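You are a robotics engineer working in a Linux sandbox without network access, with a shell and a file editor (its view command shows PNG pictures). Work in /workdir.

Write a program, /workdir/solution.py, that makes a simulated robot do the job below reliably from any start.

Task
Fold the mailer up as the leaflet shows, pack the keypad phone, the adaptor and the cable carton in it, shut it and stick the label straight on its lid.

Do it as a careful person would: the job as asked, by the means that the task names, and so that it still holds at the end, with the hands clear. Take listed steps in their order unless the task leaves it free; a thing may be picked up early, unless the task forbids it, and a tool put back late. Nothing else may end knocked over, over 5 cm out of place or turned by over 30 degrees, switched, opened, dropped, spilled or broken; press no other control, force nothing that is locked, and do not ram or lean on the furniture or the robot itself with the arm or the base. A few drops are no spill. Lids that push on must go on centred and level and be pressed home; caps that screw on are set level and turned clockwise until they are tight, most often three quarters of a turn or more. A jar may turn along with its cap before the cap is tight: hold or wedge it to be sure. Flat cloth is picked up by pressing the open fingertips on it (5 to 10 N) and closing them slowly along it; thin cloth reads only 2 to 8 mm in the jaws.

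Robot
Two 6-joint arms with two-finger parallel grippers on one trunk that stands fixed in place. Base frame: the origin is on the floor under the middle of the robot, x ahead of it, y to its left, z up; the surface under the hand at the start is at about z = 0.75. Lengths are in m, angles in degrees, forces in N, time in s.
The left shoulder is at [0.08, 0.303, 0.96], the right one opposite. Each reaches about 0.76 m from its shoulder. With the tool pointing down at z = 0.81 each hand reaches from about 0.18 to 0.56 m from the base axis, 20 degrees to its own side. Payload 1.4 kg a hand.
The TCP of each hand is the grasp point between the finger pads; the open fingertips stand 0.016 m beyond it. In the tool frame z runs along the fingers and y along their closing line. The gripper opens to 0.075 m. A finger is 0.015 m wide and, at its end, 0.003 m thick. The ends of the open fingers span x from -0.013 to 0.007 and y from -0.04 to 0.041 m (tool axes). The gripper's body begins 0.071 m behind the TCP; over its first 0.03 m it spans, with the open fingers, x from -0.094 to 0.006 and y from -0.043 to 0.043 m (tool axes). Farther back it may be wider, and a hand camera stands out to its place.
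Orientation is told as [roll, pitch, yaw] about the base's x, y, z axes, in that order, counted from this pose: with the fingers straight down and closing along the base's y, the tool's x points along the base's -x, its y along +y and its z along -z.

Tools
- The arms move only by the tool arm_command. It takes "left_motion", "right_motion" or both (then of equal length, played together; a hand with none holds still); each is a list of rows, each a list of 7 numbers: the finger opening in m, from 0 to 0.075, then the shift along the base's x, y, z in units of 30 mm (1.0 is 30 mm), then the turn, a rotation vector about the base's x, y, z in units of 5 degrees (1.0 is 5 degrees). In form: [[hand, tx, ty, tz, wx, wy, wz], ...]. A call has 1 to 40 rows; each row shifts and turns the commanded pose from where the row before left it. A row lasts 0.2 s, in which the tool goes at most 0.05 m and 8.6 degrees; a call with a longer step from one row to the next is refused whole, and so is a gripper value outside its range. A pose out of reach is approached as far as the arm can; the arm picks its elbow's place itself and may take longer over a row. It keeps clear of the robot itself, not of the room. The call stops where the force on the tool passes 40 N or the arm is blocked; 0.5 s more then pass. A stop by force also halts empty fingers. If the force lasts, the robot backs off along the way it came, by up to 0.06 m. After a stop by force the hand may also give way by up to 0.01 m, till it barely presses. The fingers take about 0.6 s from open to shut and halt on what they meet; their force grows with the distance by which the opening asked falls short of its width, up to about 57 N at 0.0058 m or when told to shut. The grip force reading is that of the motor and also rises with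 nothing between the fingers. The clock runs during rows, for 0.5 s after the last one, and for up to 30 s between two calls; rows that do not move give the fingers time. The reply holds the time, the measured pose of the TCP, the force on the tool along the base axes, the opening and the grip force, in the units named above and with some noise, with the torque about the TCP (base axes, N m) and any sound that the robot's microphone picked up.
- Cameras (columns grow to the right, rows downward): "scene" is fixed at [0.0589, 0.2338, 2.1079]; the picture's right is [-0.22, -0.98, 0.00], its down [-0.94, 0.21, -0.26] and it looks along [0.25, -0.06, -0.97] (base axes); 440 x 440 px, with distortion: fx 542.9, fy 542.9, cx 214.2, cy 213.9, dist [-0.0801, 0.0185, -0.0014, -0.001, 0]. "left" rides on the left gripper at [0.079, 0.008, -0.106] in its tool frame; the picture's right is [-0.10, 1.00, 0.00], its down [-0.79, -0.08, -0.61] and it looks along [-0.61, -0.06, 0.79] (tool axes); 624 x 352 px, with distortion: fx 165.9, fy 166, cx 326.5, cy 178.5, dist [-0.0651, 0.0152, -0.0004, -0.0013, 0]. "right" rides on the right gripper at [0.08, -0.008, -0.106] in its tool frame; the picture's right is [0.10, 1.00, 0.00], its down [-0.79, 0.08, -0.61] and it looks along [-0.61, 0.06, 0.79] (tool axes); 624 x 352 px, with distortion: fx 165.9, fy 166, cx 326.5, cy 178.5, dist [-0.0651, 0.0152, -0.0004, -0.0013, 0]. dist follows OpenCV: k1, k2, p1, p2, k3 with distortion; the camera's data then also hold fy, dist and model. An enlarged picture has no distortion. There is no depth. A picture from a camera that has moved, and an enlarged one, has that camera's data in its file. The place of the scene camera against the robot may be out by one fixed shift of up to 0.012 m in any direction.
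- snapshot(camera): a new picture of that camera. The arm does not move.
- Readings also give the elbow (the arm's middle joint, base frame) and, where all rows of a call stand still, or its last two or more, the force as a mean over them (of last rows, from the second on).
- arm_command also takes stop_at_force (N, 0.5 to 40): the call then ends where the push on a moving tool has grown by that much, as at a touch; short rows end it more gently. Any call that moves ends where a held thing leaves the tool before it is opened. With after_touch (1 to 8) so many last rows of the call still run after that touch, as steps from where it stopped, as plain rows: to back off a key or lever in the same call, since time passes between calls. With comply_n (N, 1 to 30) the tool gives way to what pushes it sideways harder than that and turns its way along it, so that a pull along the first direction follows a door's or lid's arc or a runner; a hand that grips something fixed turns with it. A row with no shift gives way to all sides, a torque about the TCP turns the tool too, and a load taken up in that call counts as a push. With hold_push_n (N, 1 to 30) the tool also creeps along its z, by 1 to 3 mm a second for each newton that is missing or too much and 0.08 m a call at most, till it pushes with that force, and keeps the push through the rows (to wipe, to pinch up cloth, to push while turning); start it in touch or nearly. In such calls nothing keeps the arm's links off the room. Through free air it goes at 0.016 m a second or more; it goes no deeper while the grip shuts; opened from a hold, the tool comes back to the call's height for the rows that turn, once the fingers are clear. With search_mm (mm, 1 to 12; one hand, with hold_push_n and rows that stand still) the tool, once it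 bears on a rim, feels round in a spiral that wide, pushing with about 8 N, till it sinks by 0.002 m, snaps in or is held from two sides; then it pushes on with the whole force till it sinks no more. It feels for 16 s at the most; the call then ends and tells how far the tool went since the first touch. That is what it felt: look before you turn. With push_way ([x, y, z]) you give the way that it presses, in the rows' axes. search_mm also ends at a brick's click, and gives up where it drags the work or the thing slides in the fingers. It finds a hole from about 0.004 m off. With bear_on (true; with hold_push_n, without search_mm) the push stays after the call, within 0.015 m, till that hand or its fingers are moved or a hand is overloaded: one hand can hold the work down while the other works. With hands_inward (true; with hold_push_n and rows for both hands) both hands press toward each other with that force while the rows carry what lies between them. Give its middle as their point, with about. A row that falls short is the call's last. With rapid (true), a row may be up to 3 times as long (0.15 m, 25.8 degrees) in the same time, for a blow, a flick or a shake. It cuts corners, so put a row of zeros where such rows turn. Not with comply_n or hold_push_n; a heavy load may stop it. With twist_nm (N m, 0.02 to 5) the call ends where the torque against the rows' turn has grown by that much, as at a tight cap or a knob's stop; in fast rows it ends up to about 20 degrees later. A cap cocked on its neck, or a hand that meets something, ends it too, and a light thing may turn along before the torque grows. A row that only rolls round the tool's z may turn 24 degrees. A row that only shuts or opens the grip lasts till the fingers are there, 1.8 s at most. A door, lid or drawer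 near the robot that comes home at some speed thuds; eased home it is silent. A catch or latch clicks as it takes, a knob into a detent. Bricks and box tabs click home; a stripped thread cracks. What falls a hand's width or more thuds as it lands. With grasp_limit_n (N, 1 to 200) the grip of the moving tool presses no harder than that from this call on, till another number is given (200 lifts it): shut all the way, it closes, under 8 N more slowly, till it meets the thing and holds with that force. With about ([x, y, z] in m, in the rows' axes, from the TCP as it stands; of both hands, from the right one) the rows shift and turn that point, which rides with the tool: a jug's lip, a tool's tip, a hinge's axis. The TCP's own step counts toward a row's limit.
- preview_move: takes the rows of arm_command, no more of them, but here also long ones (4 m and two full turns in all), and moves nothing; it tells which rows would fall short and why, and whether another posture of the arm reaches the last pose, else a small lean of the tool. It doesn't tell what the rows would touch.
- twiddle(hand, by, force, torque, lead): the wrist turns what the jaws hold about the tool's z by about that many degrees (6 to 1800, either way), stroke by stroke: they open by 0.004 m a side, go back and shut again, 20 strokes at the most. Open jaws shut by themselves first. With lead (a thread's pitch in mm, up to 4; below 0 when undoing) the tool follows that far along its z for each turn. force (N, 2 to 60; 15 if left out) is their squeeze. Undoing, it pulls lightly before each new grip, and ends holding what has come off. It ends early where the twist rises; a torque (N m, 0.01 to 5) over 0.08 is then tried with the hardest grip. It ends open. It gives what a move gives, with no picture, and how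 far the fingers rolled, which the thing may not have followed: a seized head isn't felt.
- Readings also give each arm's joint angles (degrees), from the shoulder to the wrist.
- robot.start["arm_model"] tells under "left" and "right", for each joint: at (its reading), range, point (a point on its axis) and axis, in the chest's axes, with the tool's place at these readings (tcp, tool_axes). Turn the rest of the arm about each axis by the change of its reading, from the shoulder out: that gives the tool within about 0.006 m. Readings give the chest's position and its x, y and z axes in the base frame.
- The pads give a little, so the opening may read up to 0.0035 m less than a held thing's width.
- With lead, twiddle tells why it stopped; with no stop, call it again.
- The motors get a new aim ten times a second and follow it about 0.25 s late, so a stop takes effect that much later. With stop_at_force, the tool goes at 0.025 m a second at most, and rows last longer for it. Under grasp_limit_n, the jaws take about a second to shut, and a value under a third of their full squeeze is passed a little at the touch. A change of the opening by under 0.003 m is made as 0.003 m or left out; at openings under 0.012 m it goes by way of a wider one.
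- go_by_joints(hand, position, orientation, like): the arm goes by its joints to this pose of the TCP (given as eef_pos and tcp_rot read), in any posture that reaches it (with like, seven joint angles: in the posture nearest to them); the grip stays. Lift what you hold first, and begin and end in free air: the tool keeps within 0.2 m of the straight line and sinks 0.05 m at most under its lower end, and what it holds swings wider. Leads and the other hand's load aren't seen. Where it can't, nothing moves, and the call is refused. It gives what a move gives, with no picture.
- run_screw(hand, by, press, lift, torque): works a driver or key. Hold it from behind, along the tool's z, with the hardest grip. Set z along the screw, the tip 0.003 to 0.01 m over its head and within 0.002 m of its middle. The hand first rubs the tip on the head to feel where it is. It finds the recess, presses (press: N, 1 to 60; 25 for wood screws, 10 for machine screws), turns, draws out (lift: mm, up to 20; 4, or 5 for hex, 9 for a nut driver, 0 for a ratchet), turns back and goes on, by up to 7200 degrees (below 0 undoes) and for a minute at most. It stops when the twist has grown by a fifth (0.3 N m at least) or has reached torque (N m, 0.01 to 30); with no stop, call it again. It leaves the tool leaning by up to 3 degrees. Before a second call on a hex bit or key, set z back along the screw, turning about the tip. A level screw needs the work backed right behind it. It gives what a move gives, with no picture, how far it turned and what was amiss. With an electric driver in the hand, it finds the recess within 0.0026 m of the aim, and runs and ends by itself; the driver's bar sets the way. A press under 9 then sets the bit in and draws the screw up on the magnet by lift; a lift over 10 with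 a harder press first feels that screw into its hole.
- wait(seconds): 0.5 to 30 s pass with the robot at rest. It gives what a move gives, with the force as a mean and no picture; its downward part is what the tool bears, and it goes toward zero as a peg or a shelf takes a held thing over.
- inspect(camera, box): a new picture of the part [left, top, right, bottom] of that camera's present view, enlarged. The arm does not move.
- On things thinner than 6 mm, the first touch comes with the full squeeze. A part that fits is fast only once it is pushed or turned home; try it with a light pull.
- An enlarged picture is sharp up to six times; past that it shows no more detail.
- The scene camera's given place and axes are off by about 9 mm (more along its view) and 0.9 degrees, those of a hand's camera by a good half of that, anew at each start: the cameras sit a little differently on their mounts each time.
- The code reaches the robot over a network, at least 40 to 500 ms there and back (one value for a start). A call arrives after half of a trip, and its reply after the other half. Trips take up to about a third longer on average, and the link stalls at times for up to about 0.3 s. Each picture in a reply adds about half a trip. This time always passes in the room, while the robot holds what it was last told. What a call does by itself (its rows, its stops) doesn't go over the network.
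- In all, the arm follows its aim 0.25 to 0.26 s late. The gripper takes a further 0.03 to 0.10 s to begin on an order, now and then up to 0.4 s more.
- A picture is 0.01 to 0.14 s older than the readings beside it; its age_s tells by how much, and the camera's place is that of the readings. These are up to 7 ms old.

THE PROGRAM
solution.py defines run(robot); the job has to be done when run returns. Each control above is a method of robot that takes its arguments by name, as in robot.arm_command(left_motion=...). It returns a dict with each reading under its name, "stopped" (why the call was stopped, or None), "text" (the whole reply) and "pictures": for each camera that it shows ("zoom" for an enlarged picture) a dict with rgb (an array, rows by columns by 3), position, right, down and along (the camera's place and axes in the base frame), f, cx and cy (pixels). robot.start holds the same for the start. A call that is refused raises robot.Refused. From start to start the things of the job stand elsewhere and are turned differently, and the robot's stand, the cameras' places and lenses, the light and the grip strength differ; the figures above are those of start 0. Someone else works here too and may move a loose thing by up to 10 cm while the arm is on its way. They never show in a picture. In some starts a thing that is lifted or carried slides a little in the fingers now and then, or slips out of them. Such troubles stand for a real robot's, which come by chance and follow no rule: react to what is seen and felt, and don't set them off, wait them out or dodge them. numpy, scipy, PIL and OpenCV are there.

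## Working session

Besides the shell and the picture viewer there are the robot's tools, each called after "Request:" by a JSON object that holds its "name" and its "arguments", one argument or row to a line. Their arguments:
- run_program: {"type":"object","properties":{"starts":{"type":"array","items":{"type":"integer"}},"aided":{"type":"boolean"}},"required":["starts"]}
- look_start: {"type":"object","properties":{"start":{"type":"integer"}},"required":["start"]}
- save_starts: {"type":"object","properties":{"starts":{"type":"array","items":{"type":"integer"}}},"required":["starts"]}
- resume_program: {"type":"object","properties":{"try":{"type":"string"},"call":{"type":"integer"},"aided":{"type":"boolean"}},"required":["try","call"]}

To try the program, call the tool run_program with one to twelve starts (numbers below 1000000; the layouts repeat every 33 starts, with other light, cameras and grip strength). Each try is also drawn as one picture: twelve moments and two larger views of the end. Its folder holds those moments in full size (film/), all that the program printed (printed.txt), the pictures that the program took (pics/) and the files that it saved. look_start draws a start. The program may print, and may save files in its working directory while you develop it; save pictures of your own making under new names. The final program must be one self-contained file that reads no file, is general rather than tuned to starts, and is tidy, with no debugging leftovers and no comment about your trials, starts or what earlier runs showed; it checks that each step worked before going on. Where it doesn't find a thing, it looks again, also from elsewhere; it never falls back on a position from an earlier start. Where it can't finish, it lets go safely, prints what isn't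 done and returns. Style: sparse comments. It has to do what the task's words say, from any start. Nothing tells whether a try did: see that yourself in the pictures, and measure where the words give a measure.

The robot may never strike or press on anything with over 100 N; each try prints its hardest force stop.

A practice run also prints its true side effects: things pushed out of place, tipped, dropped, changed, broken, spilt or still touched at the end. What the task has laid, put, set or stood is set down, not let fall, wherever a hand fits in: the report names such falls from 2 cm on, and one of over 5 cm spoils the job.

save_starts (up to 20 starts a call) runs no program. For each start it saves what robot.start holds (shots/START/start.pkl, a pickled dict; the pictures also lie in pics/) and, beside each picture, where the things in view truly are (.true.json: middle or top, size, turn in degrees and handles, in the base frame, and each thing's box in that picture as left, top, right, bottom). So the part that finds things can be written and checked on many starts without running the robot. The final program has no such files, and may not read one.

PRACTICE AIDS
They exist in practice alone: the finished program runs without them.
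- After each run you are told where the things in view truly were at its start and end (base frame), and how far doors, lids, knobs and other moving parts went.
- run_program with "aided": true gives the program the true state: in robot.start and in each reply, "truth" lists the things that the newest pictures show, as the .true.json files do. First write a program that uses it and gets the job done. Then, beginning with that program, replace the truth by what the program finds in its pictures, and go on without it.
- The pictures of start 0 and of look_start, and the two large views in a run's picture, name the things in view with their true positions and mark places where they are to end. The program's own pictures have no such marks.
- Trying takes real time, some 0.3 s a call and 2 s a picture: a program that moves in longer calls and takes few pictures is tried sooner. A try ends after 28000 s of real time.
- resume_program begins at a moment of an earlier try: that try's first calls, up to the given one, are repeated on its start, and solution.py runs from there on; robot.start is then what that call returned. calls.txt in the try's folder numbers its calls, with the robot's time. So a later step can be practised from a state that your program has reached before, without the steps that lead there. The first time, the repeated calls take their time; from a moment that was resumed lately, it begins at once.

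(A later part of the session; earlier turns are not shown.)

```bash
cd /workdir; cat src/z_run.py; cat src/d_job.py
```

```text
class Worker(Labeller):
    def learn_cameras(self, places, frame=None):
        """Calibrates on the flat blank; again, if the blank was moved meanwhile."""
        errors = [self.arm[h].errors for h in HANDS] + [self.eyes.scene_error]
        for _ in range(3):
            self.calibrate(frame or self.frame, places)
            fitted = self.frame
            self.find_blank()
            if fitted.near(self.frame, 0.006, 2):
                self.mailer.frame = fitted
                return
            self.arm["left"].errors, self.arm["right"].errors, self.eyes.scene_error = errors
            self.find_blank()
        raise Trouble("the cameras could not be calibrated")

    def survey(self):
        self.park(*HANDS)
        self.find_blank()
        self.learn_cameras(ROUGH, Frame(*np.clip(self.frame.out(MIDDLE / 2)[:2], (0.38, -0.04), (0.43, 0.04)), 0))
        self.find_label()
        for thing in self.things:
            self.locate(thing)
        self.room = Room(self.eyes.look("scene"), self.mailer, self.things, self.label)

    def make_room(self):
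        _, self.plan, way, in_way = self.room.plan(self.frame, self.things)
        self.arrange(way, in_way)

    def slide_blank(self):
        goal = self.plan["flat"]
        for attempt in range(14):
            self.find_blank()
            if (abs(wrap(self.frame.place - goal)) < vec(0.007, 0.012, 3) * (1 + attempt / 8)).all():
                return
            way = self.room.way(self.frame, goal, self.things)
            turns = abs(wrap(way[:, 2] - self.frame.yaw))
            for most in (58, 42, 27, 12):
                part = way[:max(2, np.argmax(turns > most))] if turns.max() > most else way
                if self.drag([Frame(*f) for f in part[:1:-3][::-1]] or [Frame(*part[-1])]):
                    break
        raise Trouble("the blank could not be slid into place")

    def place_blank(self):
        self.slide_blank()
        self.arrange([])
        self.plan_tray()
        self.learn_cameras(FINE)

    def lift_front(self):
        for attempt in range(8):
            lifted = self.mailer.folds["front"] > 30
            if not lifted:
                if self.mailer.folds["back"] < 10 and not self.frame.near(Frame(*self.plan["flat"]), 0.03, 9):
                    self.park(*HANDS)
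                    self.slide_blank()
                lifted = self.pry_front((-0.047, -0.05, -0.044, -0.052)[attempt % 4])
                self.track()
                if self.mailer.folds["back"] < 10 and not self.rig.previews("right", [self.under_front(-0.128, 0.012)]):
                    self.plan["flat"] = self.plan["flat"] + (0.005, 0, 0)
                    self.park(*HANDS)
                    self.slide_blank()
            if lifted or attempt % 2:
                if self.scoop_front():
                    return
                self.find("front")
        raise Trouble("the front wall could not be lifted")

    def fold_ends(self):
        for _ in range(5):
            if self.mailer.folds["back"] < 14:
                self.lift_front()
                self.crack_back()
            if 14 <= self.mailer.folds["back"] < 38:
                self.tilt_back()
                self.track("back")
            if self.mailer.folds["back"] >= 38:
                if not self.frame.near(Frame(*self.plan["flat"]), 0.035, 11):
                    self.park(*HANDS)
                    self.secure("right", "flat", self.take_front)
                    self.leave("right")
                    self.find("back")
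                self.raise_back()
            self.leave(*HANDS)
            self.find("back")
            if self.mailer.folds["back"] > 65:
                return
        raise Trouble("the back wall could not be folded up")

    def fold_ears(self, hand):
        """Folds the two ears of one side in; says whether the front wall stayed up meanwhile."""
        ears = {wall: f"{hand} {wall} ear" for wall in ("back", "front")}
        for _ in range(2):
            self.see_folds(*(name for name in ears.values() if self.mailer.folds[name]))
            limp = [wall for wall, name in ears.items() if self.mailer.folds[name] < 72]
            for wall in limp:
                self.fold_ear(hand, wall, loose=hand == "left")
            if limp:
                self.park(hand)
                self.track("back")
                if not (self.pinches("right") or self.front_stands("left")):
                    return False
        self.mailer.folds |= dict.fromkeys(ears.values(), 88)
        return True

    def set_walls(self):
        """Stands both end walls just short of upright, and leaves the left hand holding them so."""
        for attempt in range(8):
            if not self.pinches("right"):
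                self.leave(*HANDS)
                self.find("back")
                self.secure("right", "ears", self.take_front)
            if self.mailer.folds["back"] < 72 - 2 * attempt:
                self.stand_back()
            else:
                self.stand_front("right", 87)
                self.clamp_ears("left")
                if self.pinches("left") and abs(self.mailer.folds["back"] - 86) < 2.5 + attempt / 3:
                    self.leave("right")
                    self.track("back")
                    if self.walls_stand("left", 3.2 + attempt / 3):
                        return
                self.leave("left")
            if self.pinches("right"):
                self.track("back")
        raise Trouble("the end walls do not stand")

    def fold_left_ears(self):
        self.secure("right", "ears", self.take_front)
        self.fold_ears("left")

    def fold_right_ears(self):
        for _ in range(4):
            self.set_walls()
            if self.fold_ears("right"):
                return
        raise Trouble("the front wall does not stay up")

    def fold_left_side(self):
        for attempt in range(5):
            if attempt:
                self.leave(*HANDS)
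                self.fold_right_ears()
            self.secure("right", "left", self.take_ears)
            if self.walls_stand("right", 3.5 + attempt / 2) and self.roll_in("left"):
                return
        raise Trouble("the left side could not be rolled in")

    def fold_right_side(self):
        for _ in range(3):
            self.secure("left", "right", self.take_ears)
            if self.roll_in("right"):
                self.mailer.folds |= {"front": 89, "back": 89}
                return
            self.leave("right")
        raise Trouble("the right side could not be rolled in")

    def pack_all(self):
        self.secure("left", "pack", self.take_ears)
        self.leave("left")
        self.find()
        for thing in list(self.things):
            self.pack(thing)

    def fold_flaps(self):
        least = {"tuck": 45, "right wing": 82, "left wing": 82}
        for _ in range(3):
            limp = [name for name in least if self.mailer.folds[name] < least[name]]
            if not limp:
                return
            for name in limp:
                hand = "left" if name == "left wing" else "right"
                if not self.pinches(OTHER[hand]):
                    self.leave(hand)
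                self.secure(OTHER[hand], "shut", self.hold_front)
                self.fold_tuck() if name == "tuck" else self.fold_wing(hand)
                self.park(hand)
            self.leave(*HANDS)
            self.find()
            self.see_folds(*least)
        if min(self.mailer.folds[name] - least[name] for name in least) < -10:
            raise Trouble("the flaps of the lid do not stay folded")

    def shut(self):
        for _ in range(4):
            if self.mailer.folds["lid"] < 20:
                self.fold_flaps()
            if self.mailer.folds["lid"] >= 62 or self.shut_lid():
                self.press_lid()
            self.park("left")
            self.mailer.folds["back"] = 91
            if not self.track(variants=[{"lid": a, "tuck": 90 if a > 60 else 66} for a in range(90, -1, -18)]):
                break
            if self.mailer.folds["lid"] > 84:
                return
            self.see_folds("tuck", "left wing", "right wing")
        raise Trouble("the lid could not be shut")

    def stick_label(self):
        for _ in range(3):
            self.take_label()
            goal = Frame(*self.frame.out((0.001, -0.001, 0))[:2], self.frame.yaw - 1)
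            held, seen = self.lay_label(goal)
            if seen:
                break
            self.rig.nudge("right", (-0.02, -0.05, 0.08), 0.03)
            self.park("right")
        else:
            raise Trouble("the label did not get to the lid")
        self.press_label(held, seen)
        self.track()
        seen = self.see_label(seen)
        if not seen or not seen.near(self.frame, 0.02, 6):
            raise Trouble("the label is not straight on the lid")

    def stand_clear(self):
        """Lets go of whatever the hands hold, without dropping it, and takes them away."""
        for hand, arm in self.arm.items():
            self.rig.relax(hand)
            if arm.actual.p[2] < BENCH + 0.2:
                arm.aim = arm.actual.opened(arm.aim.w)
                self.release(hand, min(OPEN, arm.reading.w + 0.025))
            self.park(hand)

    def steps(self):
        return (self.survey, self.make_room, self.place_blank, self.fold_ends, self.fold_left_ears, self.fold_right_ears,
                self.fold_left_side, self.fold_right_side, self.pack_all, self.fold_flaps, self.shut, self.stick_label)


def run(robot):
    job = Worker(robot)
    steps = job.steps()
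    for k, step in enumerate(steps):
        try:
            step()
        except Exception as trouble:
            job.stand_clear()
            print(f"Stopped: {trouble}. Not done:", ", ".join(s.__name__.replace("_", " ") for s in steps[k:]))
            return
    print("The mailer is folded, packed, shut and labelled.")


PARK = {"left": (0.23, 0.55, 0.98), "right": (0.25, -0.48, 0.98)}


def lean(hand, pitch=0.0, roll=0.0, yaw=0.0, swing=0.0):
    """A tool turned by yaw towards the other hand, its top leant out to its own side and to the robot,
    and the whole then swung round from that side towards the robot."""
    return rz(SIDE[hand] * swing) @ ry(-pitch) @ rx(-SIDE[hand] * roll) @ rz(-SIDE[hand] * yaw)


def parked(hand):
    return Pose(vec(*PARK[hand]), rz(SIDE[hand] * 30) @ DOWN, OPEN)


class Job:
    def __init__(self, robot):
        self.rig = Rig(robot)
        self.arm = self.rig.arm
        self.eyes = Eyes(self.rig)
        self.mailer = Mailer(Frame(0.4, 0, 0))
        self.things = things_to_pack()
        self.label = self.room = self.plan = self.relief = None
        self.ear_shift = dict.fromkeys(HANDS, 0.0)

    @property
    def frame(self):
        return self.mailer.frame

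    def pose(self, *arguments, **named):
        return self.mailer.frame.pose(*arguments, **named)

    def park(self, *hands):
        away = {h: parked(h) for h in hands if np.linalg.norm(self.arm[h].aim.p - PARK[h]) > 0.002}
        for _ in range(4):
            if not away or self.rig.move(0.04, 7.5, **away):
                break
            for hand in away:
                self.rig.nudge(hand, (0.02, 0, 0.05), 0.03)
        else:
            return
        for arm in (self.arm[h] for h in away):
            if np.linalg.norm(arm.lag) > 0.011 and not arm.bias.any():
                arm.rejoin()

    def views(self, regions, hands):
        """Pictures of these round regions of the bench, and then of the bench as these hands see it."""
        for centre, radius in regions:
            yield self.eyes.overview(centre, radius), centre, radius
        for hand, (x, y, yaw) in itertools.product(hands, ((0.36, 0.38, 0), (0.3, 0.3, -35))):
            self.rig.move(0.04, 7.5, **{hand: Pose(vec(x, SIDE[hand] * y, 1.02), rz(SIDE[hand] * yaw) @ DOWN, OPEN)})
            view = self.eyes.look(hand)
            self.park(hand)
            yield view, vec(0.48, SIDE[hand] * 0.25, BENCH), 0.3

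    def find_blank(self):
        for view, _, _ in self.views([(vec(x, 0, BENCH), radius) for x, radius in ((0.45, 0.45), (0.5, 0.36), (0.45, 0.55))], HANDS):
            score, mailer = search_blank(view)
            x, _, share = fit_outline(lambda x: ([view], mailer.varied(x)), vec(0.02, 0.02, 0.1), (6, 4, 3))
            if score > 0.6 and share > 0.3:
                self.mailer = mailer.varied(x)
                return
        raise Trouble("the flat mailer is not to be seen")

    def measure(self, names, span, variants=({},)):
        """The share of the mailer that is seen, and the best fitting variant with its place and these folds measured."""
        view = self.eyes.overview(self.frame.out((0.02, 0, 0.03)), 0.24 + span)
        relief, free = Relief(view, self.room.edge), tuple(dict.fromkeys(("lid" if self.mailer.folds["right outer"] else "back", *names)))
        rough = [guess for folds in variants
                 for guess in relief.guesses(Mailer(self.frame, self.mailer.folds | folds), free if span > 0.1 else names, span)]
        mailer, share = max((relief.match(mailer, free) for mailer in rough), key=lambda found: found[1])
        return share, mailer, relief

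    def track(self, *names, variants=({},)):
        """Follows the mailer, looking farther afield if need be; says whether it was seen."""
        found = self.measure(names, 0.03, variants)
        if found[0] < 0.24:
            found = max(found, self.measure(names, 0.12, variants), key=lambda found: found[0])
        share, mailer, self.relief = found
        if share > 0.15:
            self.mailer = mailer
        return share > 0.15

    def find(self, *names):
        """Follows the mailer with the hands out of the way."""
        self.park(*HANDS)
        if not (self.track(*names) or self.track("back", "lid", *names)):
            raise Trouble("the mailer is not to be seen")

    def see_folds(self, *names):
        """Reads these folds off the last picture of the mailer."""
        for name in names:
            self.mailer.folds[name] = self.relief.fold(self.mailer, name, range(-15, 111, 5), 0.7)

    def see_front(self):
        """Reads off the last picture whether the folded front wall stands, or has sprung back."""
        self.mailer.folds["front"] = self.relief.fold(self.mailer, "front", (49, 86))
        return self.mailer.folds["front"] > 60

    def calibrate(self, frame, places):
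        shots, tips = [self.eyes.take("scene", self.eyes.scene_box(self.frame.out((0.07, 0, 0)), 0.29))], []
        for hand in HANDS:
            close = []
            for u, v, z, *turn in places:
                self.rig.move(0.04, 7.5, **{hand: frame.pose((u, SIDE[hand] * v, z), lean(hand, *turn), OPEN)})
                shots.append(self.eyes.take(hand))
                if turn[0] > 20:
                    close.append(self.eyes.take(hand, (256, 110, 396, 210)))
            px = self.eyes.finger_tips(close) if close else None
            if px is not None:
                tips.append((close[0], px))
            self.rig.nudge(hand, (0, 0, 0.06), 0.04)
            self.park(hand)
        self.mailer, misfit = self.eyes.calibrate(shots, tips, self.mailer)
        return misfit

    def touch(self, p, turn, force=(0, 0, 0)):
        """The pose of the shut fingers whose lowest corner is at the height of p."""
        R = turn @ DOWN
        return self.pose(vec(*p) + (0, 0, 0.0055 * abs(R[2, 0]) + 0.003 * abs(R[2, 1])), turn, 0, push=force)

    def drag_spots(self, hand, frames):
        """The places on the blank that this hand can follow through the frames, each with its track and pose."""
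        for spot in DRAG_SPOTS:
            track = np.array([f.out(spot) for f in frames])
            if (SIDE[hand] * track[:, 1]).min() < -0.07 or track[:, 0].min() < max(0.29, self.room.edge + 0.02):
                continue
            for pitch in (5, 16, 27):
                first = self.touch(spot, rz(-self.frame.yaw) @ lean(hand, pitch, 22, 45))
                poses = [first.shifted(p - track[0]) for p in track]
                if (self.arm[hand].reaches(*(p.shifted(0.03 * first.R[:, 2] + 0.03 * UP) for p in poses))
                        and min(self.room.clearance(hand_cloud(0) @ p.R.T + p.p) for p in poses) > 0.008):
                    yield track, poses, pitch
                    break

    def drag(self, frames):
        """Presses two fingertips, far apart, on the flat blank and slides it through the frames."""
        frames = [self.frame] + frames
        pairs = [(np.linalg.norm(a[0][0] - b[0][0]) - 0.002 * (a[2] + b[2]), a[1], b[1])
                 for a, b in itertools.product(*(list(self.drag_spots(h, frames)) for h in HANDS))
                 if (a[0] - b[0])[:, 1].min() > 0.11]
        if not pairs:
            return False
        ways, move = dict(zip(HANDS, max(pairs, key=lambda pair: pair[0])[1:])), self.rig.move
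        move(0.04, 7.5, **{h: way[0].shifted(0.08 * UP) for h, way in ways.items()})
        moved = move(0.012, **{h: [way[0].shifted(0.01 * UP), way[0], way[0].pushing(-6 * UP)] for h, way in ways.items()})
        for k in range(1, len(frames)):
            for _ in range(3):
                light = [h for h in HANDS if moved and self.arm[h].force[2] < 3]
                for hand in light:
                    ways[hand] = [pose.shifted(-0.003 * UP) for pose in ways[hand]]
                    moved &= self.rig.nudge(hand, -0.003 * UP)
            pulls = {h: 3.2 * (way[k].p - way[k - 1].p) / max(0.004, np.linalg.norm(way[k].p - way[k - 1].p)) for h, way in ways.items()}
            moved = moved and move(0.012, **{h: [pose.pushing(pulls[h] - 6 * UP) for pose in way[k - 1:k + 1]] for h, way in ways.items()})
        for _ in range(2):
            if moved and max(np.linalg.norm(self.arm[h].lag[:2]) for h in HANDS) > 0.004:
                for hand in HANDS:
                    self.arm[hand].lean_in(2, (1, 1, 0))
                moved = move(0.012, **{h: self.arm[h].aim for h in HANDS})
        for hand in HANDS:
            self.rig.relax(hand)
        ends = {h: arm.aim.eased().shifted(-arm.lag * (1, 1, 0)) for h, arm in self.arm.items()}
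        move(0.015, **{h: [end.pushing(-6 * UP), end, end.shifted(0.015 * UP)] for h, end in ends.items()})
        move(0.04, **{h: end.shifted(0.1 * UP) for h, end in ends.items()})
        self.park(*HANDS)
        return True


DRAG_SPOTS = [(u, s * v, Mailer.CARD) for u, v in ((0, 0.2), (0, 0.13), (0, 0.06), (-0.085, 0.115), (-0.09, 0.05), (0.085, 0.115),
                                                   (0.09, 0.04), (0.18, 0.11), (0.17, 0.04), (0.245, 0.04)) for s in (1, -1)]
ROUGH = ((-0.02, 0.06, 0.12, 10, 10, 30), (0.0, 0.12, 0.12, 0, 25, 90))
FINE = ((0.0, 0.22, 0.09, 0, 10, 90), (0.08, 0.15, 0.09, 25, 30, 70), (-0.02, 0.12, 0.09, 0, 40, 90),
        (-0.11, 0.02, 0.07, 5, 10, 80), (-0.04, -0.03, 0.09, 30, 20, 40), (-0.07, 0.15, 0.06, -5, -10, 0),
        (0.0, 0.08, 0.08, 30, 0, -20), (-0.02, 0.02, 0.04, 15, 0, 0))
```

View /workdir/runs/100_start1013/film.png

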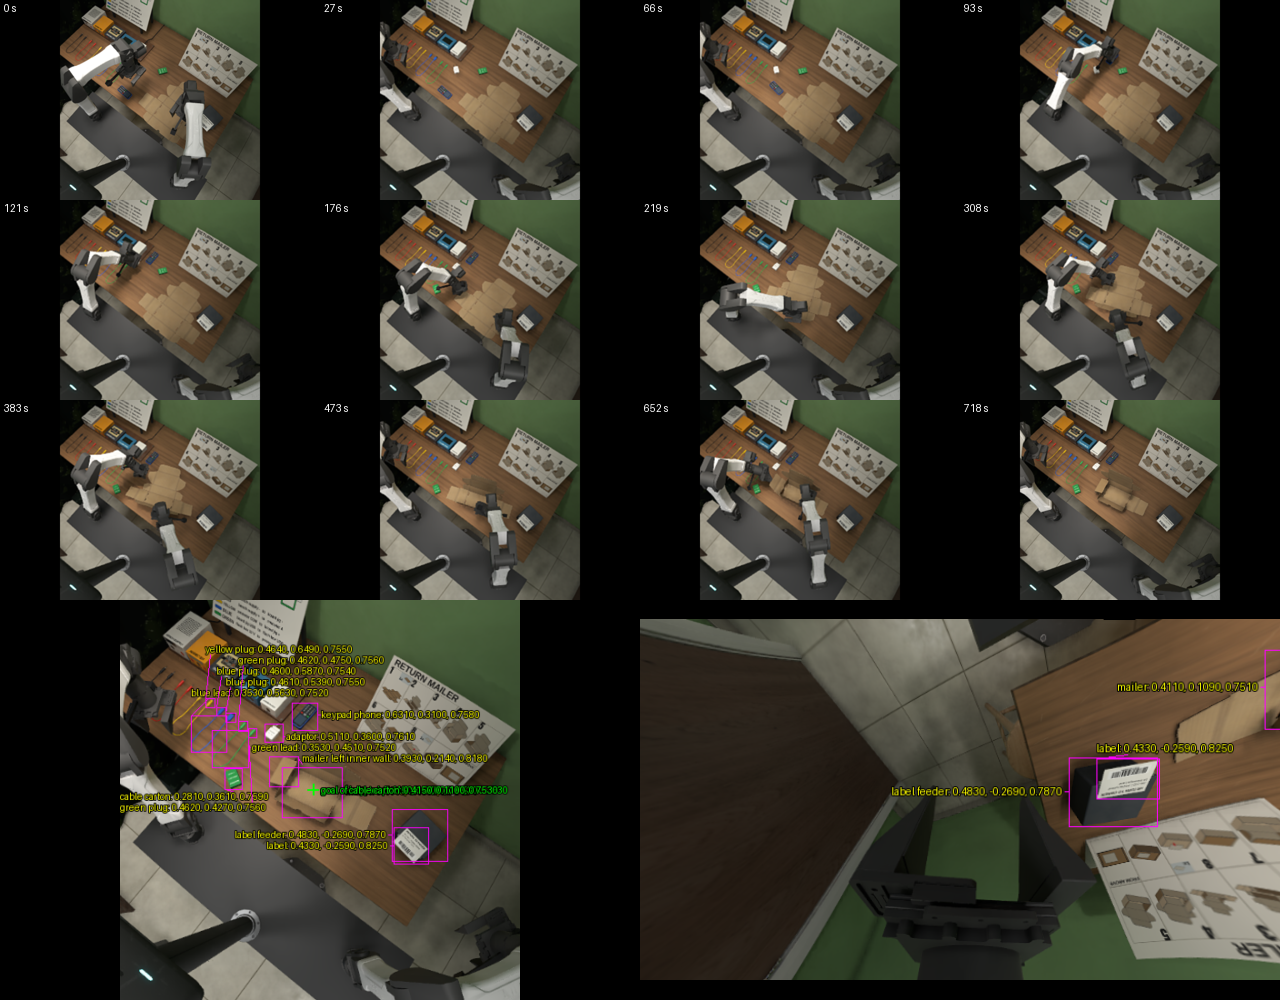

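View /workdir/runs/100_start1014/film.png

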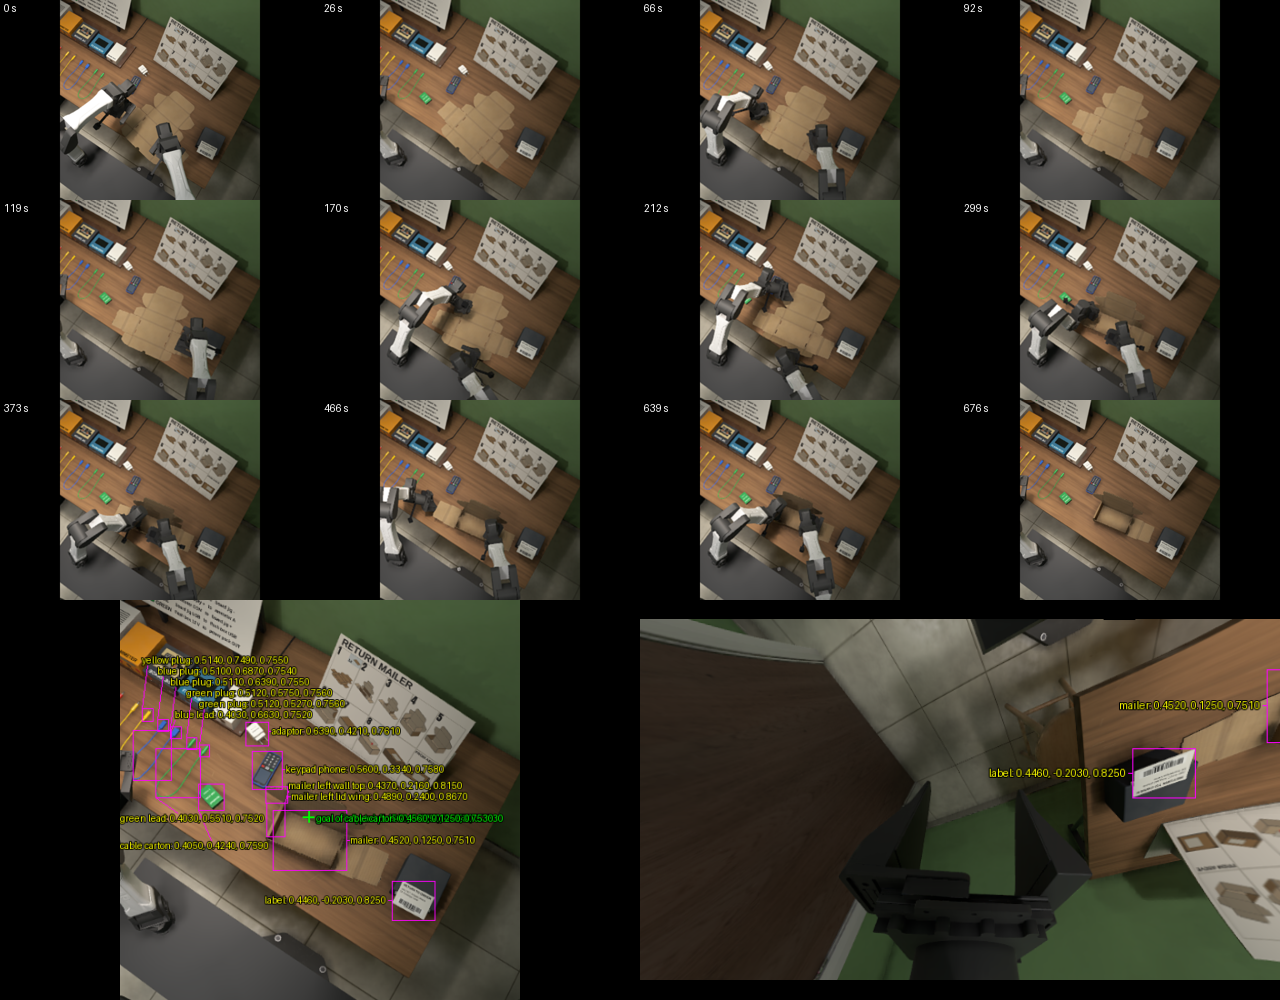

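```bash
cd /workdir; tail -75 runs/100_start1014/calls.txt | cut -c1-220; echo; cat runs/100_start1014/printed.txt; cat src/c_room.py
```

```text
332 547.9 s arm_command
333 549.1 s arm_command
334 550.6 s arm_command
335 552.0 s arm_command
336 553.3 s arm_command
337 554.6 s arm_command
338 556.6 s arm_command
339 559.7 s arm_command
340 559.8 s inspect
341 564.0 s arm_command
342 565.8 s arm_command
343 568.4 s arm_command
344 570.1 s arm_command
345 571.5 s arm_command
346 573.0 s arm_command
347 574.4 s arm_command
348 575.9 s arm_command
349 576.8 s arm_command
350 578.3 s arm_command
351 579.4 s arm_command
352 580.6 s arm_command
353 581.7 s arm_command
354 582.8 s arm_command
355 583.8 s arm_command
356 585.3 s arm_command
357 586.7 s arm_command
358 587.6 s arm_command
359 589.3 s arm_command
360 591.1 s arm_command
361 594.7 s arm_command
362 598.3 s arm_command
363 600.6 s arm_command
364 602.3 s arm_command
365 603.6 s arm_command
366 605.1 s arm_command
367 606.5 s arm_command
368 607.8 s arm_command
369 609.0 s arm_command
370 611.1 s arm_command
371 614.4 s arm_command
372 614.6 s inspect
373 619.2 s arm_command
374 621.0 s arm_command
375 623.6 s arm_command
376 625.3 s arm_command
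377 626.8 s arm_command
378 628.3 s arm_command
379 629.7 s arm_command
380 631.2 s arm_command
381 632.5 s arm_command
382 633.5 s arm_command
383 634.8 s arm_command
384 635.8 s arm_command
385 636.9 s arm_command
386 637.9 s arm_command
387 639.4 s arm_command
388 640.9 s arm_command
389 641.7 s arm_command
390 643.6 s arm_command
391 645.4 s arm_command
392 648.9 s arm_command
393 652.6 s arm_command
394 654.9 s arm_command
395 656.6 s arm_command
396 657.8 s arm_command
397 659.3 s arm_command
398 660.8 s arm_command
399 662.0 s arm_command
400 663.3 s arm_command
401 665.4 s arm_command
402 668.7 s arm_command
403 669.8 s arm_command
404 671.8 s arm_command
405 673.7 s arm_command
406 676.4 s arm_command

Stopped: the right side could not be rolled in. Not done: fold right side, pack all, fold flaps, shut, stick label


BLANK = ((-0.117, 0.117, -0.142, 0.142), (-0.056, 0.056, -0.231, 0.231), (0.117, 0.278, -0.08, 0.08),
         (0.125, 0.21, -0.139, 0.139))
MIDDLE = vec(0.05, 0, 0)


def outline_points(boxes, spacing=0.012):
    rings = [corners_of(*box)[:, :2] for box in boxes]
    return np.concatenate([np.linspace(a, b, int(np.linalg.norm(b - a) / spacing) + 1, False)
                           for ring in rings for a, b in zip(ring, np.roll(ring, -1, 0))])


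@functools.cache
def hand_cloud(w):
    """Points on the fingers, the gripper and its camera, in the tool frame."""
    rings = [(corners_of(x, 0.006, *sorted((s * w / 2, s * (w / 2 + t)))), z) for s in (1, -1)
             for z, x, t in ((TIP, -0.005, 0.003), (0.004, -0.016, 0.006), (-0.009, -0.028, 0.009), (-0.034, -0.055, 0.017))]
    rings += [(corners_of(-0.094, 0.006, -0.045, 0.045), z) for z in (-0.06, -0.083)]
    rings += [(corners_of(-0.075, 0.1, -0.025, 0.025), z) for z in (-0.1, -0.135)]
    rings += [(corners_of(-0.08, 0, -0.045, 0.045), z) for z in (-0.17, -0.21)]
    return np.concatenate([np.linspace(a, b, int(np.linalg.norm(b - a) / 0.008) + 1, False) + (0, 0, z)
                           for ring, z in rings for a, b in zip(ring, np.roll(ring, -1, 0))])


class Stage:
    """A part of the work: where the arms can do it, and the room that it takes on the bench and above.

    Each row of reach holds a heading and the least and most x and y; front must stay on the bench.
    """

    def __init__(self, reach, best, low, tall, front):
        self.low, self.tall, self.front = low, tall, front
        reach, frames = np.array(reach, float), []
        for yaw in np.arange(reach[0, 0], reach[-1, 0] + 1, 5):
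            x0, x1, y0, y1 = (np.interp(yaw, reach[:, 0], column) for column in reach.T[1:])
            frames += [(x, y, yaw) for x in np.arange(np.ceil(x0 * 200), x1 * 200 + 0.1) / 200
                       for y in np.arange(np.ceil(y0 * 100), y1 * 100 + 0.1) / 100]
        self.frames = np.array(frames)
        self.unease = (((self.frames - best) / (0.06, 0.12, 30)) ** 2).sum(1)


STAGES = {
    "flat": Stage(((0, 0.37, 0.415, -0.01, 0.05), (10, 0.37, 0.43, -0.03, 0.09), (20, 0.365, 0.41, -0.01, 0.09)), (0.405, 0.02, 3),
                  BLANK + ((-0.165, -0.11, -0.08, 0.1), (0.15, 0.2, 0.1, 0.165), (0.06, 0.115, 0.2, 0.235)),
                  ((-0.03, 0.09, -0.255, -0.2), (0, 0.25, 0.14, 0.295)), (-0.062, 0.09)),
    "ears": Stage(((0, 0.385, 0.43, -0.04, 0.05), (10, 0.4, 0.44, -0.04, 0.11)), (0.41, 0.02, 3),
                  (BLANK[1], (-0.125, 0.095, -0.15, 0.175)),
                  ((-0.14, 0.05, -0.295, 0.295), (0.05, 0.085, -0.23, 0.23), (0.085, 0.185, 0.1, 0.29)), (-0.056, 0.05)),
    "left": Stage(((-5, 0.385, 0.44, -0.09, 0.1), (0, 0.385, 0.44, -0.09, 0.12), (10, 0.395, 0.44, -0.09, 0.12)), (0.41, 0.02, 0),
                  (BLANK[1], (-0.06, 0.06, 0.2, 0.255), (-0.135, -0.1, 0.295, 0.325)), ((-0.16, 0.055, 0.2, 0.365),), (-0.056, 0.05)),
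    "right": Stage(((0, 0.385, 0.44, -0.06, 0.18), (10, 0.39, 0.44, -0.06, 0.18)), (0.41, 0.02, 0),
                   ((-0.06, 0.06, -0.255, 0.13),), ((-0.16, 0.055, -0.375, -0.2),), (-0.056, 0.05)),
    "pack": Stage(((0, 0.385, 0.43, -0.05, 0.1), (10, 0.385, 0.43, -0.05, 0.1)), (0.41, -0.02, 3),
                  ((-0.06, 0.06, -0.1, 0.13),), ((0.04, 0.08, -0.14, 0.14), (-0.06, 0.06, -0.14, 0.2)), (-0.056, 0.05)),
    "shut": Stage(((5, 0.37, 0.415, 0.06, 0.12), (10, 0.37, 0.415, 0.06, 0.12)), (0.39, 0.075, 7),
                  ((-0.06, 0.06, -0.1, 0.1),), ((-0.11, 0, -0.25, 0.25),), (-0.056, 0.05)),
}


class Room:
    """The distances from what stands on the bench, and the plans that keep the work clear of it."""

    def __init__(self, view, mailer, things, label):
        top = self.top = Map(view, (0.5, 0.04), 0.6, 0.005)
        blank = top.painted(*mailer.polygons().values())
        feeder = top.painted(label.out(corners_of(*FEEDER)))
        known = top.painted(*(t.frame.out(corners_of(*t.box(0.015))) for t in things))
        share = (top.wood | blank | known | feeder)[:, abs(top.y[0] - 0.05) < 0.35].mean(1)
        self.edge = top.x[(share < 0.4) & (top.x[:, 0] < 0.4), 0].max() + 0.003
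        known |= cv2.dilate(blank.astype(np.uint8), np.ones((5, 5), np.uint8)) > 0
        clutter = (~top.wood & ~known & (top.x > self.edge + 0.012)).astype(np.uint8)
        _, labels, stats, _ = cv2.connectedComponentsWithStats(clutter)
        clutter &= stats[labels, cv2.CC_STAT_AREA] > 12
        parked_arm = (top.x < 0.42) & (top.y > 0.42)
        self.tall = self.distances((cv2.morphologyEx(clutter, cv2.MORPH_OPEN, np.ones((6, 6), np.uint8)) > 0) & ~parked_arm | feeder)
        plinths = top.red & (self.tall < 0.035) & (self.distances(feeder) > 0.05) & ~known
        self.low = self.distances((clutter > 0) | feeder | plinths)

    def distances(self, mask):
        mask[0, 0] = True
        return ((distance_transform_edt(~mask) - distance_transform_edt(mask)) * self.top.cell).astype(np.float32)

    def around(self, *things):
        return self.distances(self.top.painted(*(t.frame.out(corners_of(*t.box())) for t in things)))

    def read(self, field, P):
        i, j = np.moveaxis(self.top.cells(P).astype(np.float32), 2, 0)
        return cv2.remap(field, j, i, cv2.INTER_LINEAR, borderMode=cv2.BORDER_REPLICATE)

    def clearance(self, P):
        return min(np.maximum(self.read(field, P[None]), P[:, 2] - BENCH - height).min()
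                   for field, height in ((self.low, 0.016), (self.tall, 0.2)))

    @staticmethod
    def spread(frames, points):
        c, s = cos(frames[:, 2:]), sin(frames[:, 2:])
        u, v = np.atleast_2d(points).T
        return np.dstack([frames[:, :1] + c * u - s * v, frames[:, 1:2] + s * u + c * v])

    def gap(self, field, frames, boxes):
        """For each frame, how near these boxes come to what the field measures."""
        return self.read(field, self.spread(frames, outline_points(boxes))).min(1)

    def crowding(self, field, frames, boxes, margin=0.022):
        return (np.maximum(margin - self.gap(field, frames, boxes), 0) / 0.012) ** 2

    def covering(self, field, frames, boxes, thing):
        inside = np.zeros(len(frames), bool)
        d = thing.frame.o[:2] - frames[:, :2]
        c, s = cos(frames[:, 2]), sin(frames[:, 2])
        u, v = c * d[:, 0] + s * d[:, 1], c * d[:, 1] - s * d[:, 0]
        for u0, u1, v0, v1 in boxes:
            inside |= (u0 < u) & (u < u1) & (v0 < v) & (v < v1)
        return inside | (self.gap(field, frames, boxes) < 0.014)

    def plan(self, start, things):
        """A frame for each stage, a way for the blank to the first, and the things that must give way."""
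        fields, own, hits = [self.around(t) for t in things], [], []
        for stage in STAGES.values():
            over = self.edge - self.spread(stage.frames, stage.front)[:, 0, 0]
            own.append(stage.unease + (np.maximum(over, 0) / 0.008) ** 2 + self.crowding(self.low, stage.frames, stage.low)
                       + self.crowding(self.tall, stage.frames, stage.tall))
            hits.append(np.array([self.covering(f, stage.frames, stage.low, t) for f, t in zip(fields, things)]))
        hits[-1][:] = False
        lattice = Lattice(self, start, fields, things)
        best = (np.inf,)
        for stay in map(np.array, itertools.product((1, 0), repeat=len(things))):
            costs = [c + 30 * stay @ h for c, h in zip(own, hits)]
            for k, stage in reversed(list(enumerate(STAGES.values()))[:-1]):
                costs[k] = costs[k] + (self.carrying(stage.frames, list(STAGES.values())[k + 1].frames) + costs[k + 1]).min(1)
            frames, cost = [], costs[0].min() + 2.5 * (1 - stay).sum()
            for stage, c in zip(STAGES.values(), costs):
                frames.append(stage.frames[(c + (self.carrying(frames[-1][None], stage.frames)[0] if frames else 0)).argmin()])
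            effort, way = lattice.way(frames[0], stay)
            if cost + effort < best[0]:
                best = cost + effort, dict(zip(STAGES, frames)), way, [t for t, s in zip(things, stay) if not s]
        return best

    def way(self, start, goal, things):
        return Lattice(self, start, [self.around(t) for t in things], things).way(goal, np.ones(len(things)))[1]

    def needed(self, frames, way):
        """The distance from the part of the bench that this plan needs."""
        rings = [Frame(*f).out(corners_of(*box)) for f in way for box in BLANK]
        rings += [Frame(*f).out(corners_of(*box)) for name, f in frames.items() if name != "shut" for box in STAGES[name].low]
        return self.distances(self.top.painted(*rings))

    def spots(self, thing, needed, others):
        """Places for a thing, the best first: clear of the work, with room for the fingers."""
        frames = np.moveaxis(np.mgrid[0.27:0.68:0.01, 0.04:0.5:0.01, -90:90:15], 0, 3).reshape(-1, 3)
        frames = frames[self.gap(np.minimum(needed, self.low), frames, [(0, 0.002, 0, 0.002)]) > 0.02]
        body, fingers = [oblong(thing.length + 2 * thing.pins, thing.width)], [thing.fingers()]
        near = np.minimum(self.around(*others), self.low)
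        over = self.edge + 0.015 - self.spread(frames, outline_points(body))[..., 0].min(1)
        cost = (self.crowding(needed, frames, body, 0.025) + 8 * self.crowding(near, frames, body + fingers, 0.016)
                + self.crowding(self.tall, frames, [(-0.13, 0.06, -0.06, 0.06)], 0.01) + (np.maximum(over, 0) / 0.01) ** 2
                + (((frames - (0.45, 0.3, -10)) / (0.3, 0.4, 150)) ** 2).sum(1))
        for other in others:
            cost += self.crowding(self.distances(self.top.painted(other.frame.out(corners_of(*other.fingers())))), frames, body, 0.012)
        return [(cost[k], Frame(*frames[k])) for k in cost.argsort()[:400]]

    @staticmethod
    def carrying(a, b):
        far = np.linalg.norm((a[:, None] - b) / (0.2, 0.3, 40), axis=2)
        return far + 0.3 * (far > 1e-6)


class Lattice:
    """The places and headings through which the flat blank can be slid."""

    STEP = vec(0.01, 0.015, 7.5)

    def __init__(self, room, start, fields, things):
        self.origin = vec(*start.out(MIDDLE)[:2], start.yaw)
        low = np.minimum(np.ceil(((max(0.33, room.edge + 0.07), -0.15) - self.origin[:2]) / self.STEP[:2]), 0)
        high = np.maximum(np.floor(((0.54, 0.18) - self.origin[:2]) / self.STEP[:2]), 0)
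        cells = np.moveaxis(np.mgrid[low[0]:high[0] + 1, low[1]:high[1] + 1, -28:29], 0, 3).reshape(-1, 3)
        self.middles = self.origin + cells * self.STEP
        self.frames = np.c_[room.spread(self.middles, -MIDDLE[:2])[:, 0], self.middles[:, 2]]
        self.crowding = np.concatenate([room.crowding(room.low, f, BLANK, 0.018) for f in np.array_split(self.frames, 4)])
        self.hits = np.array([np.concatenate([room.covering(field, f, BLANK, t) for f in np.array_split(self.frames, 4)])
                              for field, t in zip(fields, things)])
        self.first = abs(cells).sum(1).argmin()
        self.hits &= abs(cells).max(1) > 1
        self.pairs = cKDTree(cells).query_pairs(1.8, output_type="ndarray").T
        self.lengths = np.linalg.norm((cells[self.pairs[0]] - cells[self.pairs[1]]) * self.STEP * (1, 1, 0.002), axis=1)

    def way(self, goal, stay):
        toll = 1 + 3 * self.crowding + 300 * stay @ self.hits
        graph = csr_matrix((self.lengths * toll[self.pairs].mean(0), self.pairs), (len(toll),) * 2)
        effort, before = dijkstra(graph, False, self.first, True)
        off = self.frames - goal
        off[:, 2] = wrap(off[:, 2])
        node = (effort + 1000 * np.linalg.norm(off * (1, 1, 0.002), axis=1)).argmin()
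        way, total = [self.frames[node] - off[node]], effort[node]
        while before[node] >= 0:
            node = before[node]
            way.append(self.frames[node])
        return 4 * total, np.array(way[::-1])
```

```bash
cd /workdir; ls runs | grep -E '^09[0-8]' | tr '\n' ' '; echo; cat dev.py | head -150; cat exp.py; cat build.sh
```

```text
091_start1 091_start10 091_start13 091_start14 091_start15 091_start17 091_start22 091_start3 091_start4 091_start6 091_start7 091_start8 092_start0 093_start0 094_start10 094_start13 094_start17 094_start2 094_start22 094_start26 094_start3 094_start4 094_start5 094_start6 094_start7 094_start8 095_start115 095_start117 095_start122 095_start123 095_start124 095_start126 095_start128 095_start129 095_start130 095_start17 095_start2 095_start4 096_start123 096_start132 096_start138 096_start141 096_start143 096_start145 096_start146 096_start151 096_start152 096_start153 096_start160 096_start4 097_start100 097_start104 097_start109 097_start113 097_start118 097_start123 097_start124 097_start125 097_start132 097_start134 097_start143 097_start153 098_start118 098_start125 098_start132 098_start168 098_start169 098_start172 098_start173 098_start177 098_start180 098_start186 098_start187 098_start197 


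# ---------------- development only ----------------
import base64, pickle, zlib, traceback
import time, builtins
np.set_printoptions(precision=3, suppress=True, linewidth=200)
_log = open('log.txt', 'w')


def print(*a, **k):
    builtins.print(*a, **k, file=_log, flush=True)


Top = Job
while Top.__subclasses__(): Top = Top.__subclasses__()[0]


def freeze(o):
    if isinstance(o, Job): return ('@', 'Job', freeze(vars(o) | {'relief': None}))
    if isinstance(o, Spy): return ('@spy',)
    if isinstance(o, dict): return {k: freeze(v) for k, v in o.items() if k not in ('pictures', 'truth', 'text')}
    if isinstance(o, list): return [freeze(v) for v in o]
    if type(o).__name__ in ('Rig', 'Arm', 'Pose', 'Frame', 'Eyes', 'View', 'Mailer', 'Job', 'Thing', 'Room', 'Map'):
        d = {k: v for k, v in vars(o).items() if not (type(o).__name__ == 'Eyes' and k == 'rig') and k not in ('log', 'hue')}
        if 'relief' in d: d['relief'] = None
        if 'rgb' in d: d['rgb'] = None
        if type(o).__name__ == 'Map': d = {k: d[k] for k in ('x', 'y', 'cell')}
        return ('@', type(o).__name__, freeze(d))
    return o


def thaw(o, spy):
    if isinstance(o, tuple) and len(o) and isinstance(o[0], str) and o[0] == '@spy': return spy
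    if isinstance(o, tuple) and len(o) and isinstance(o[0], str) and o[0] == '@':
        x = object.__new__(Top if o[1] == "Job" else globals()[o[1]]); vars(x).update(thaw(o[2], spy))
        if o[1] == 'Pose' and 'push' in vars(x): x.load = np.r_[x.push, cross(TIP * x.R[:, 2], x.push)]
        return x
    if isinstance(o, dict): return {k: thaw(v, spy) for k, v in o.items()}
    if isinstance(o, list): return [thaw(v, spy) for v in o]
    return o


class Spy:
    def __init__(s, robot):
        s.r = robot; s.start = robot.start; s.Refused = robot.Refused; s.n = 0; s.parts = {}; s.seen = []; s.note(robot.start)
        s.job = None; s.fmax = 0

    def note(s, r):
        s.clock = r.get('clock') or getattr(s, 'clock', 0)
        for t in r.get('truth') or []: s.parts[t['name']] = t
        if r.get('truth'): s.seen = [t['name'] for t in r['truth']]

    def __getattr__(s, name):
        f = getattr(s.r, name)

        def call(**k):
            r = f(**k); s.n += 1; s.note(r)
            if r['stopped']: print('  [%d] STOP' % s.n, r['stopped'][:200], r.get('left_contact_force'), r.get('right_contact_force'))
            for l in r['text'].split('\n'):
                if name == 'arm_command' and l.strip() and not l.startswith(('clock', 'left_', 'right_', 'chest', 'left joints', 'right joints', 'stops so far', 'stopped in')): print('  [%d] >>' % s.n, l[:220])
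            return r
        return call


SPY = None
ONLY = []


def ckpt(name):
    pickle.dump((SPY.n, freeze(SPY.job), SPY.parts), open('ck_%s.pkl' % name, 'wb')); print('== ckpt', name, 'call', SPY.n)


def say(tag='', *hands):
    s, j = SPY, SPY.job
    f = j.mailer.frame; out = '%d %s' % (s.n, tag)
    for h in hands:
        a = j.rig.arm[h]
        out += ' %s%s F%s w%.0f' % (h[0].upper(), np.round(f.into(a.actual.point()) * 1000).astype(int), np.round(a.force @ f.R).astype(int), a.reading.w * 1000) + (' g%.0f' % j.rig.reply[h + '_grasp_force'] if j.rig.reply[h + '_grasp_force'] > 2 and a.reading.w > .001 else '')
    if 'mailer' in s.parts:
        m = s.parts['mailer']
        out += ' m%s %.0f' % (np.round(f.into(m['centre']) * 1000).astype(int), wrap(m['yaw'] + 90 - f.yaw)) + (' t%.0f' % m['tilt'] if m['tilt'] else '')
        out += ' ' + ' '.join('%s=%.0f' % (''.join(x[0] for x in n.split()[1:]) + ('g' if 'wing' in n else ''), s.parts[n]['now']) for n in sorted(s.seen) if 'now' in s.parts[n] and abs(s.parts[n]['now']) > 1.4 and (not ONLY or any(o in n for o in ONLY)))
    print(out.replace('[ ', '[').replace('[ ', '[').replace('   ', ' ').replace('  ', ' '))


def zoom(c=(0, 0, 0.03), r=0.17):
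    return SPY.job.eyes.overview(SPY.job.mailer.frame.out(c), r)


def begin(robot):
    global SPY
    SPY = Spy(robot)
    if STATE:
        SPY.n, frozen, parts = pickle.loads(zlib.decompress(base64.b64decode(STATE)))
        SPY.parts = parts | SPY.parts
        SPY.job = thaw(frozen, SPY); SPY.job.eyes.rig = SPY.job.rig; SPY.job.arm = SPY.job.rig.arm
        if not hasattr(SPY.job.eyes, 'tones'): SPY.job.eyes.tones = {c: View(p).tone() for c, p in robot.start['pictures'].items()}
    else:
        SPY.job = Top(SPY)
    return SPY.job


def cheat(gauge=(0.010, -0.002)):
    m = SPY.parts['mailer']; j = SPY.job
    j.mailer = Mailer(Frame(m['centre'][0] - gauge[0], m['centre'][1] - gauge[1], wrap(m['yaw'] + 90)), j.mailer.folds)


import sys
QUIET = [False]
_move = Rig.move


def _logged(self, *a, **k):
    ok = _move(self, *a, **k)
    f = sys._getframe(1)
    while f.f_code.co_name in ('nudge', '<lambda>', 'go', '<genexpr>'): f = f.f_back
    if not QUIET[0] and f.f_code.co_name not in ('park', 'calibrate'):
        say('%s+%d' % (f.f_code.co_name[:9], f.f_lineno - f.f_code.co_firstlineno), *[h for h in HANDS if h in k])
    return ok


Rig.move = _logged


_track = Job.track


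def _tracked(self, *a, **k):
    r = _track(self, *a, **k); f = self.frame
    print('   track', np.round(f.o[:2] * 1000), '%.1f' % f.yaw, {n: round(self.mailer.folds[n]) for n in a}, r); say('seen')
    return r


Job.track = _tracked


def watch(cls, name, show=None):
    f = getattr(cls, name)

    def g(self, *a, **k):
        r = f(self, *a, **k)
        print('   .%s' % name, *(show(self, r, *a) if show else [r])); return r
    setattr(cls, name, g)


def true_of(name, frame=None):
    t = SPY.parts.get(name)
    if not t: return '-'
    m = SPY.parts['mailer']; f = SPY.job.frame
    if frame == 'box':
def run(robot): steps(robot)
#!/bin/bash
# build.sh final | build.sh [run# ckptname]
cd /workdir
if [ "$1" = final ]; then cat src/*.py > solution.py; python3 -m py_compile solution.py; exit; fi
python3 - "$@" <<'P'
import sys,glob,base64,zlib,pickle
st=''
if len(sys.argv)>2:
    run=sorted(glob.glob("/workdir/runs/"+(sys.argv[1] if "_" in sys.argv[1] else "%03d_*"%int(sys.argv[1]))))[-1]
    raw=open(run+'/ck_%s.pkl'%sys.argv[2],'rb').read(); st=base64.b64encode(zlib.compress(raw)).decode()
    print('resume',run.split('/')[-1],'call',pickle.loads(raw)[0])
src=''.join(open(f).read() for f in sorted(glob.glob('/workdir/src/*.py')))
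open('/workdir/solution.py','w').write(src+open('/workdir/dev.py').read()+'\nSTATE=%r\n'%st+open('/workdir/exp.py').read())
P
python3 -m py_compile solution.py
```

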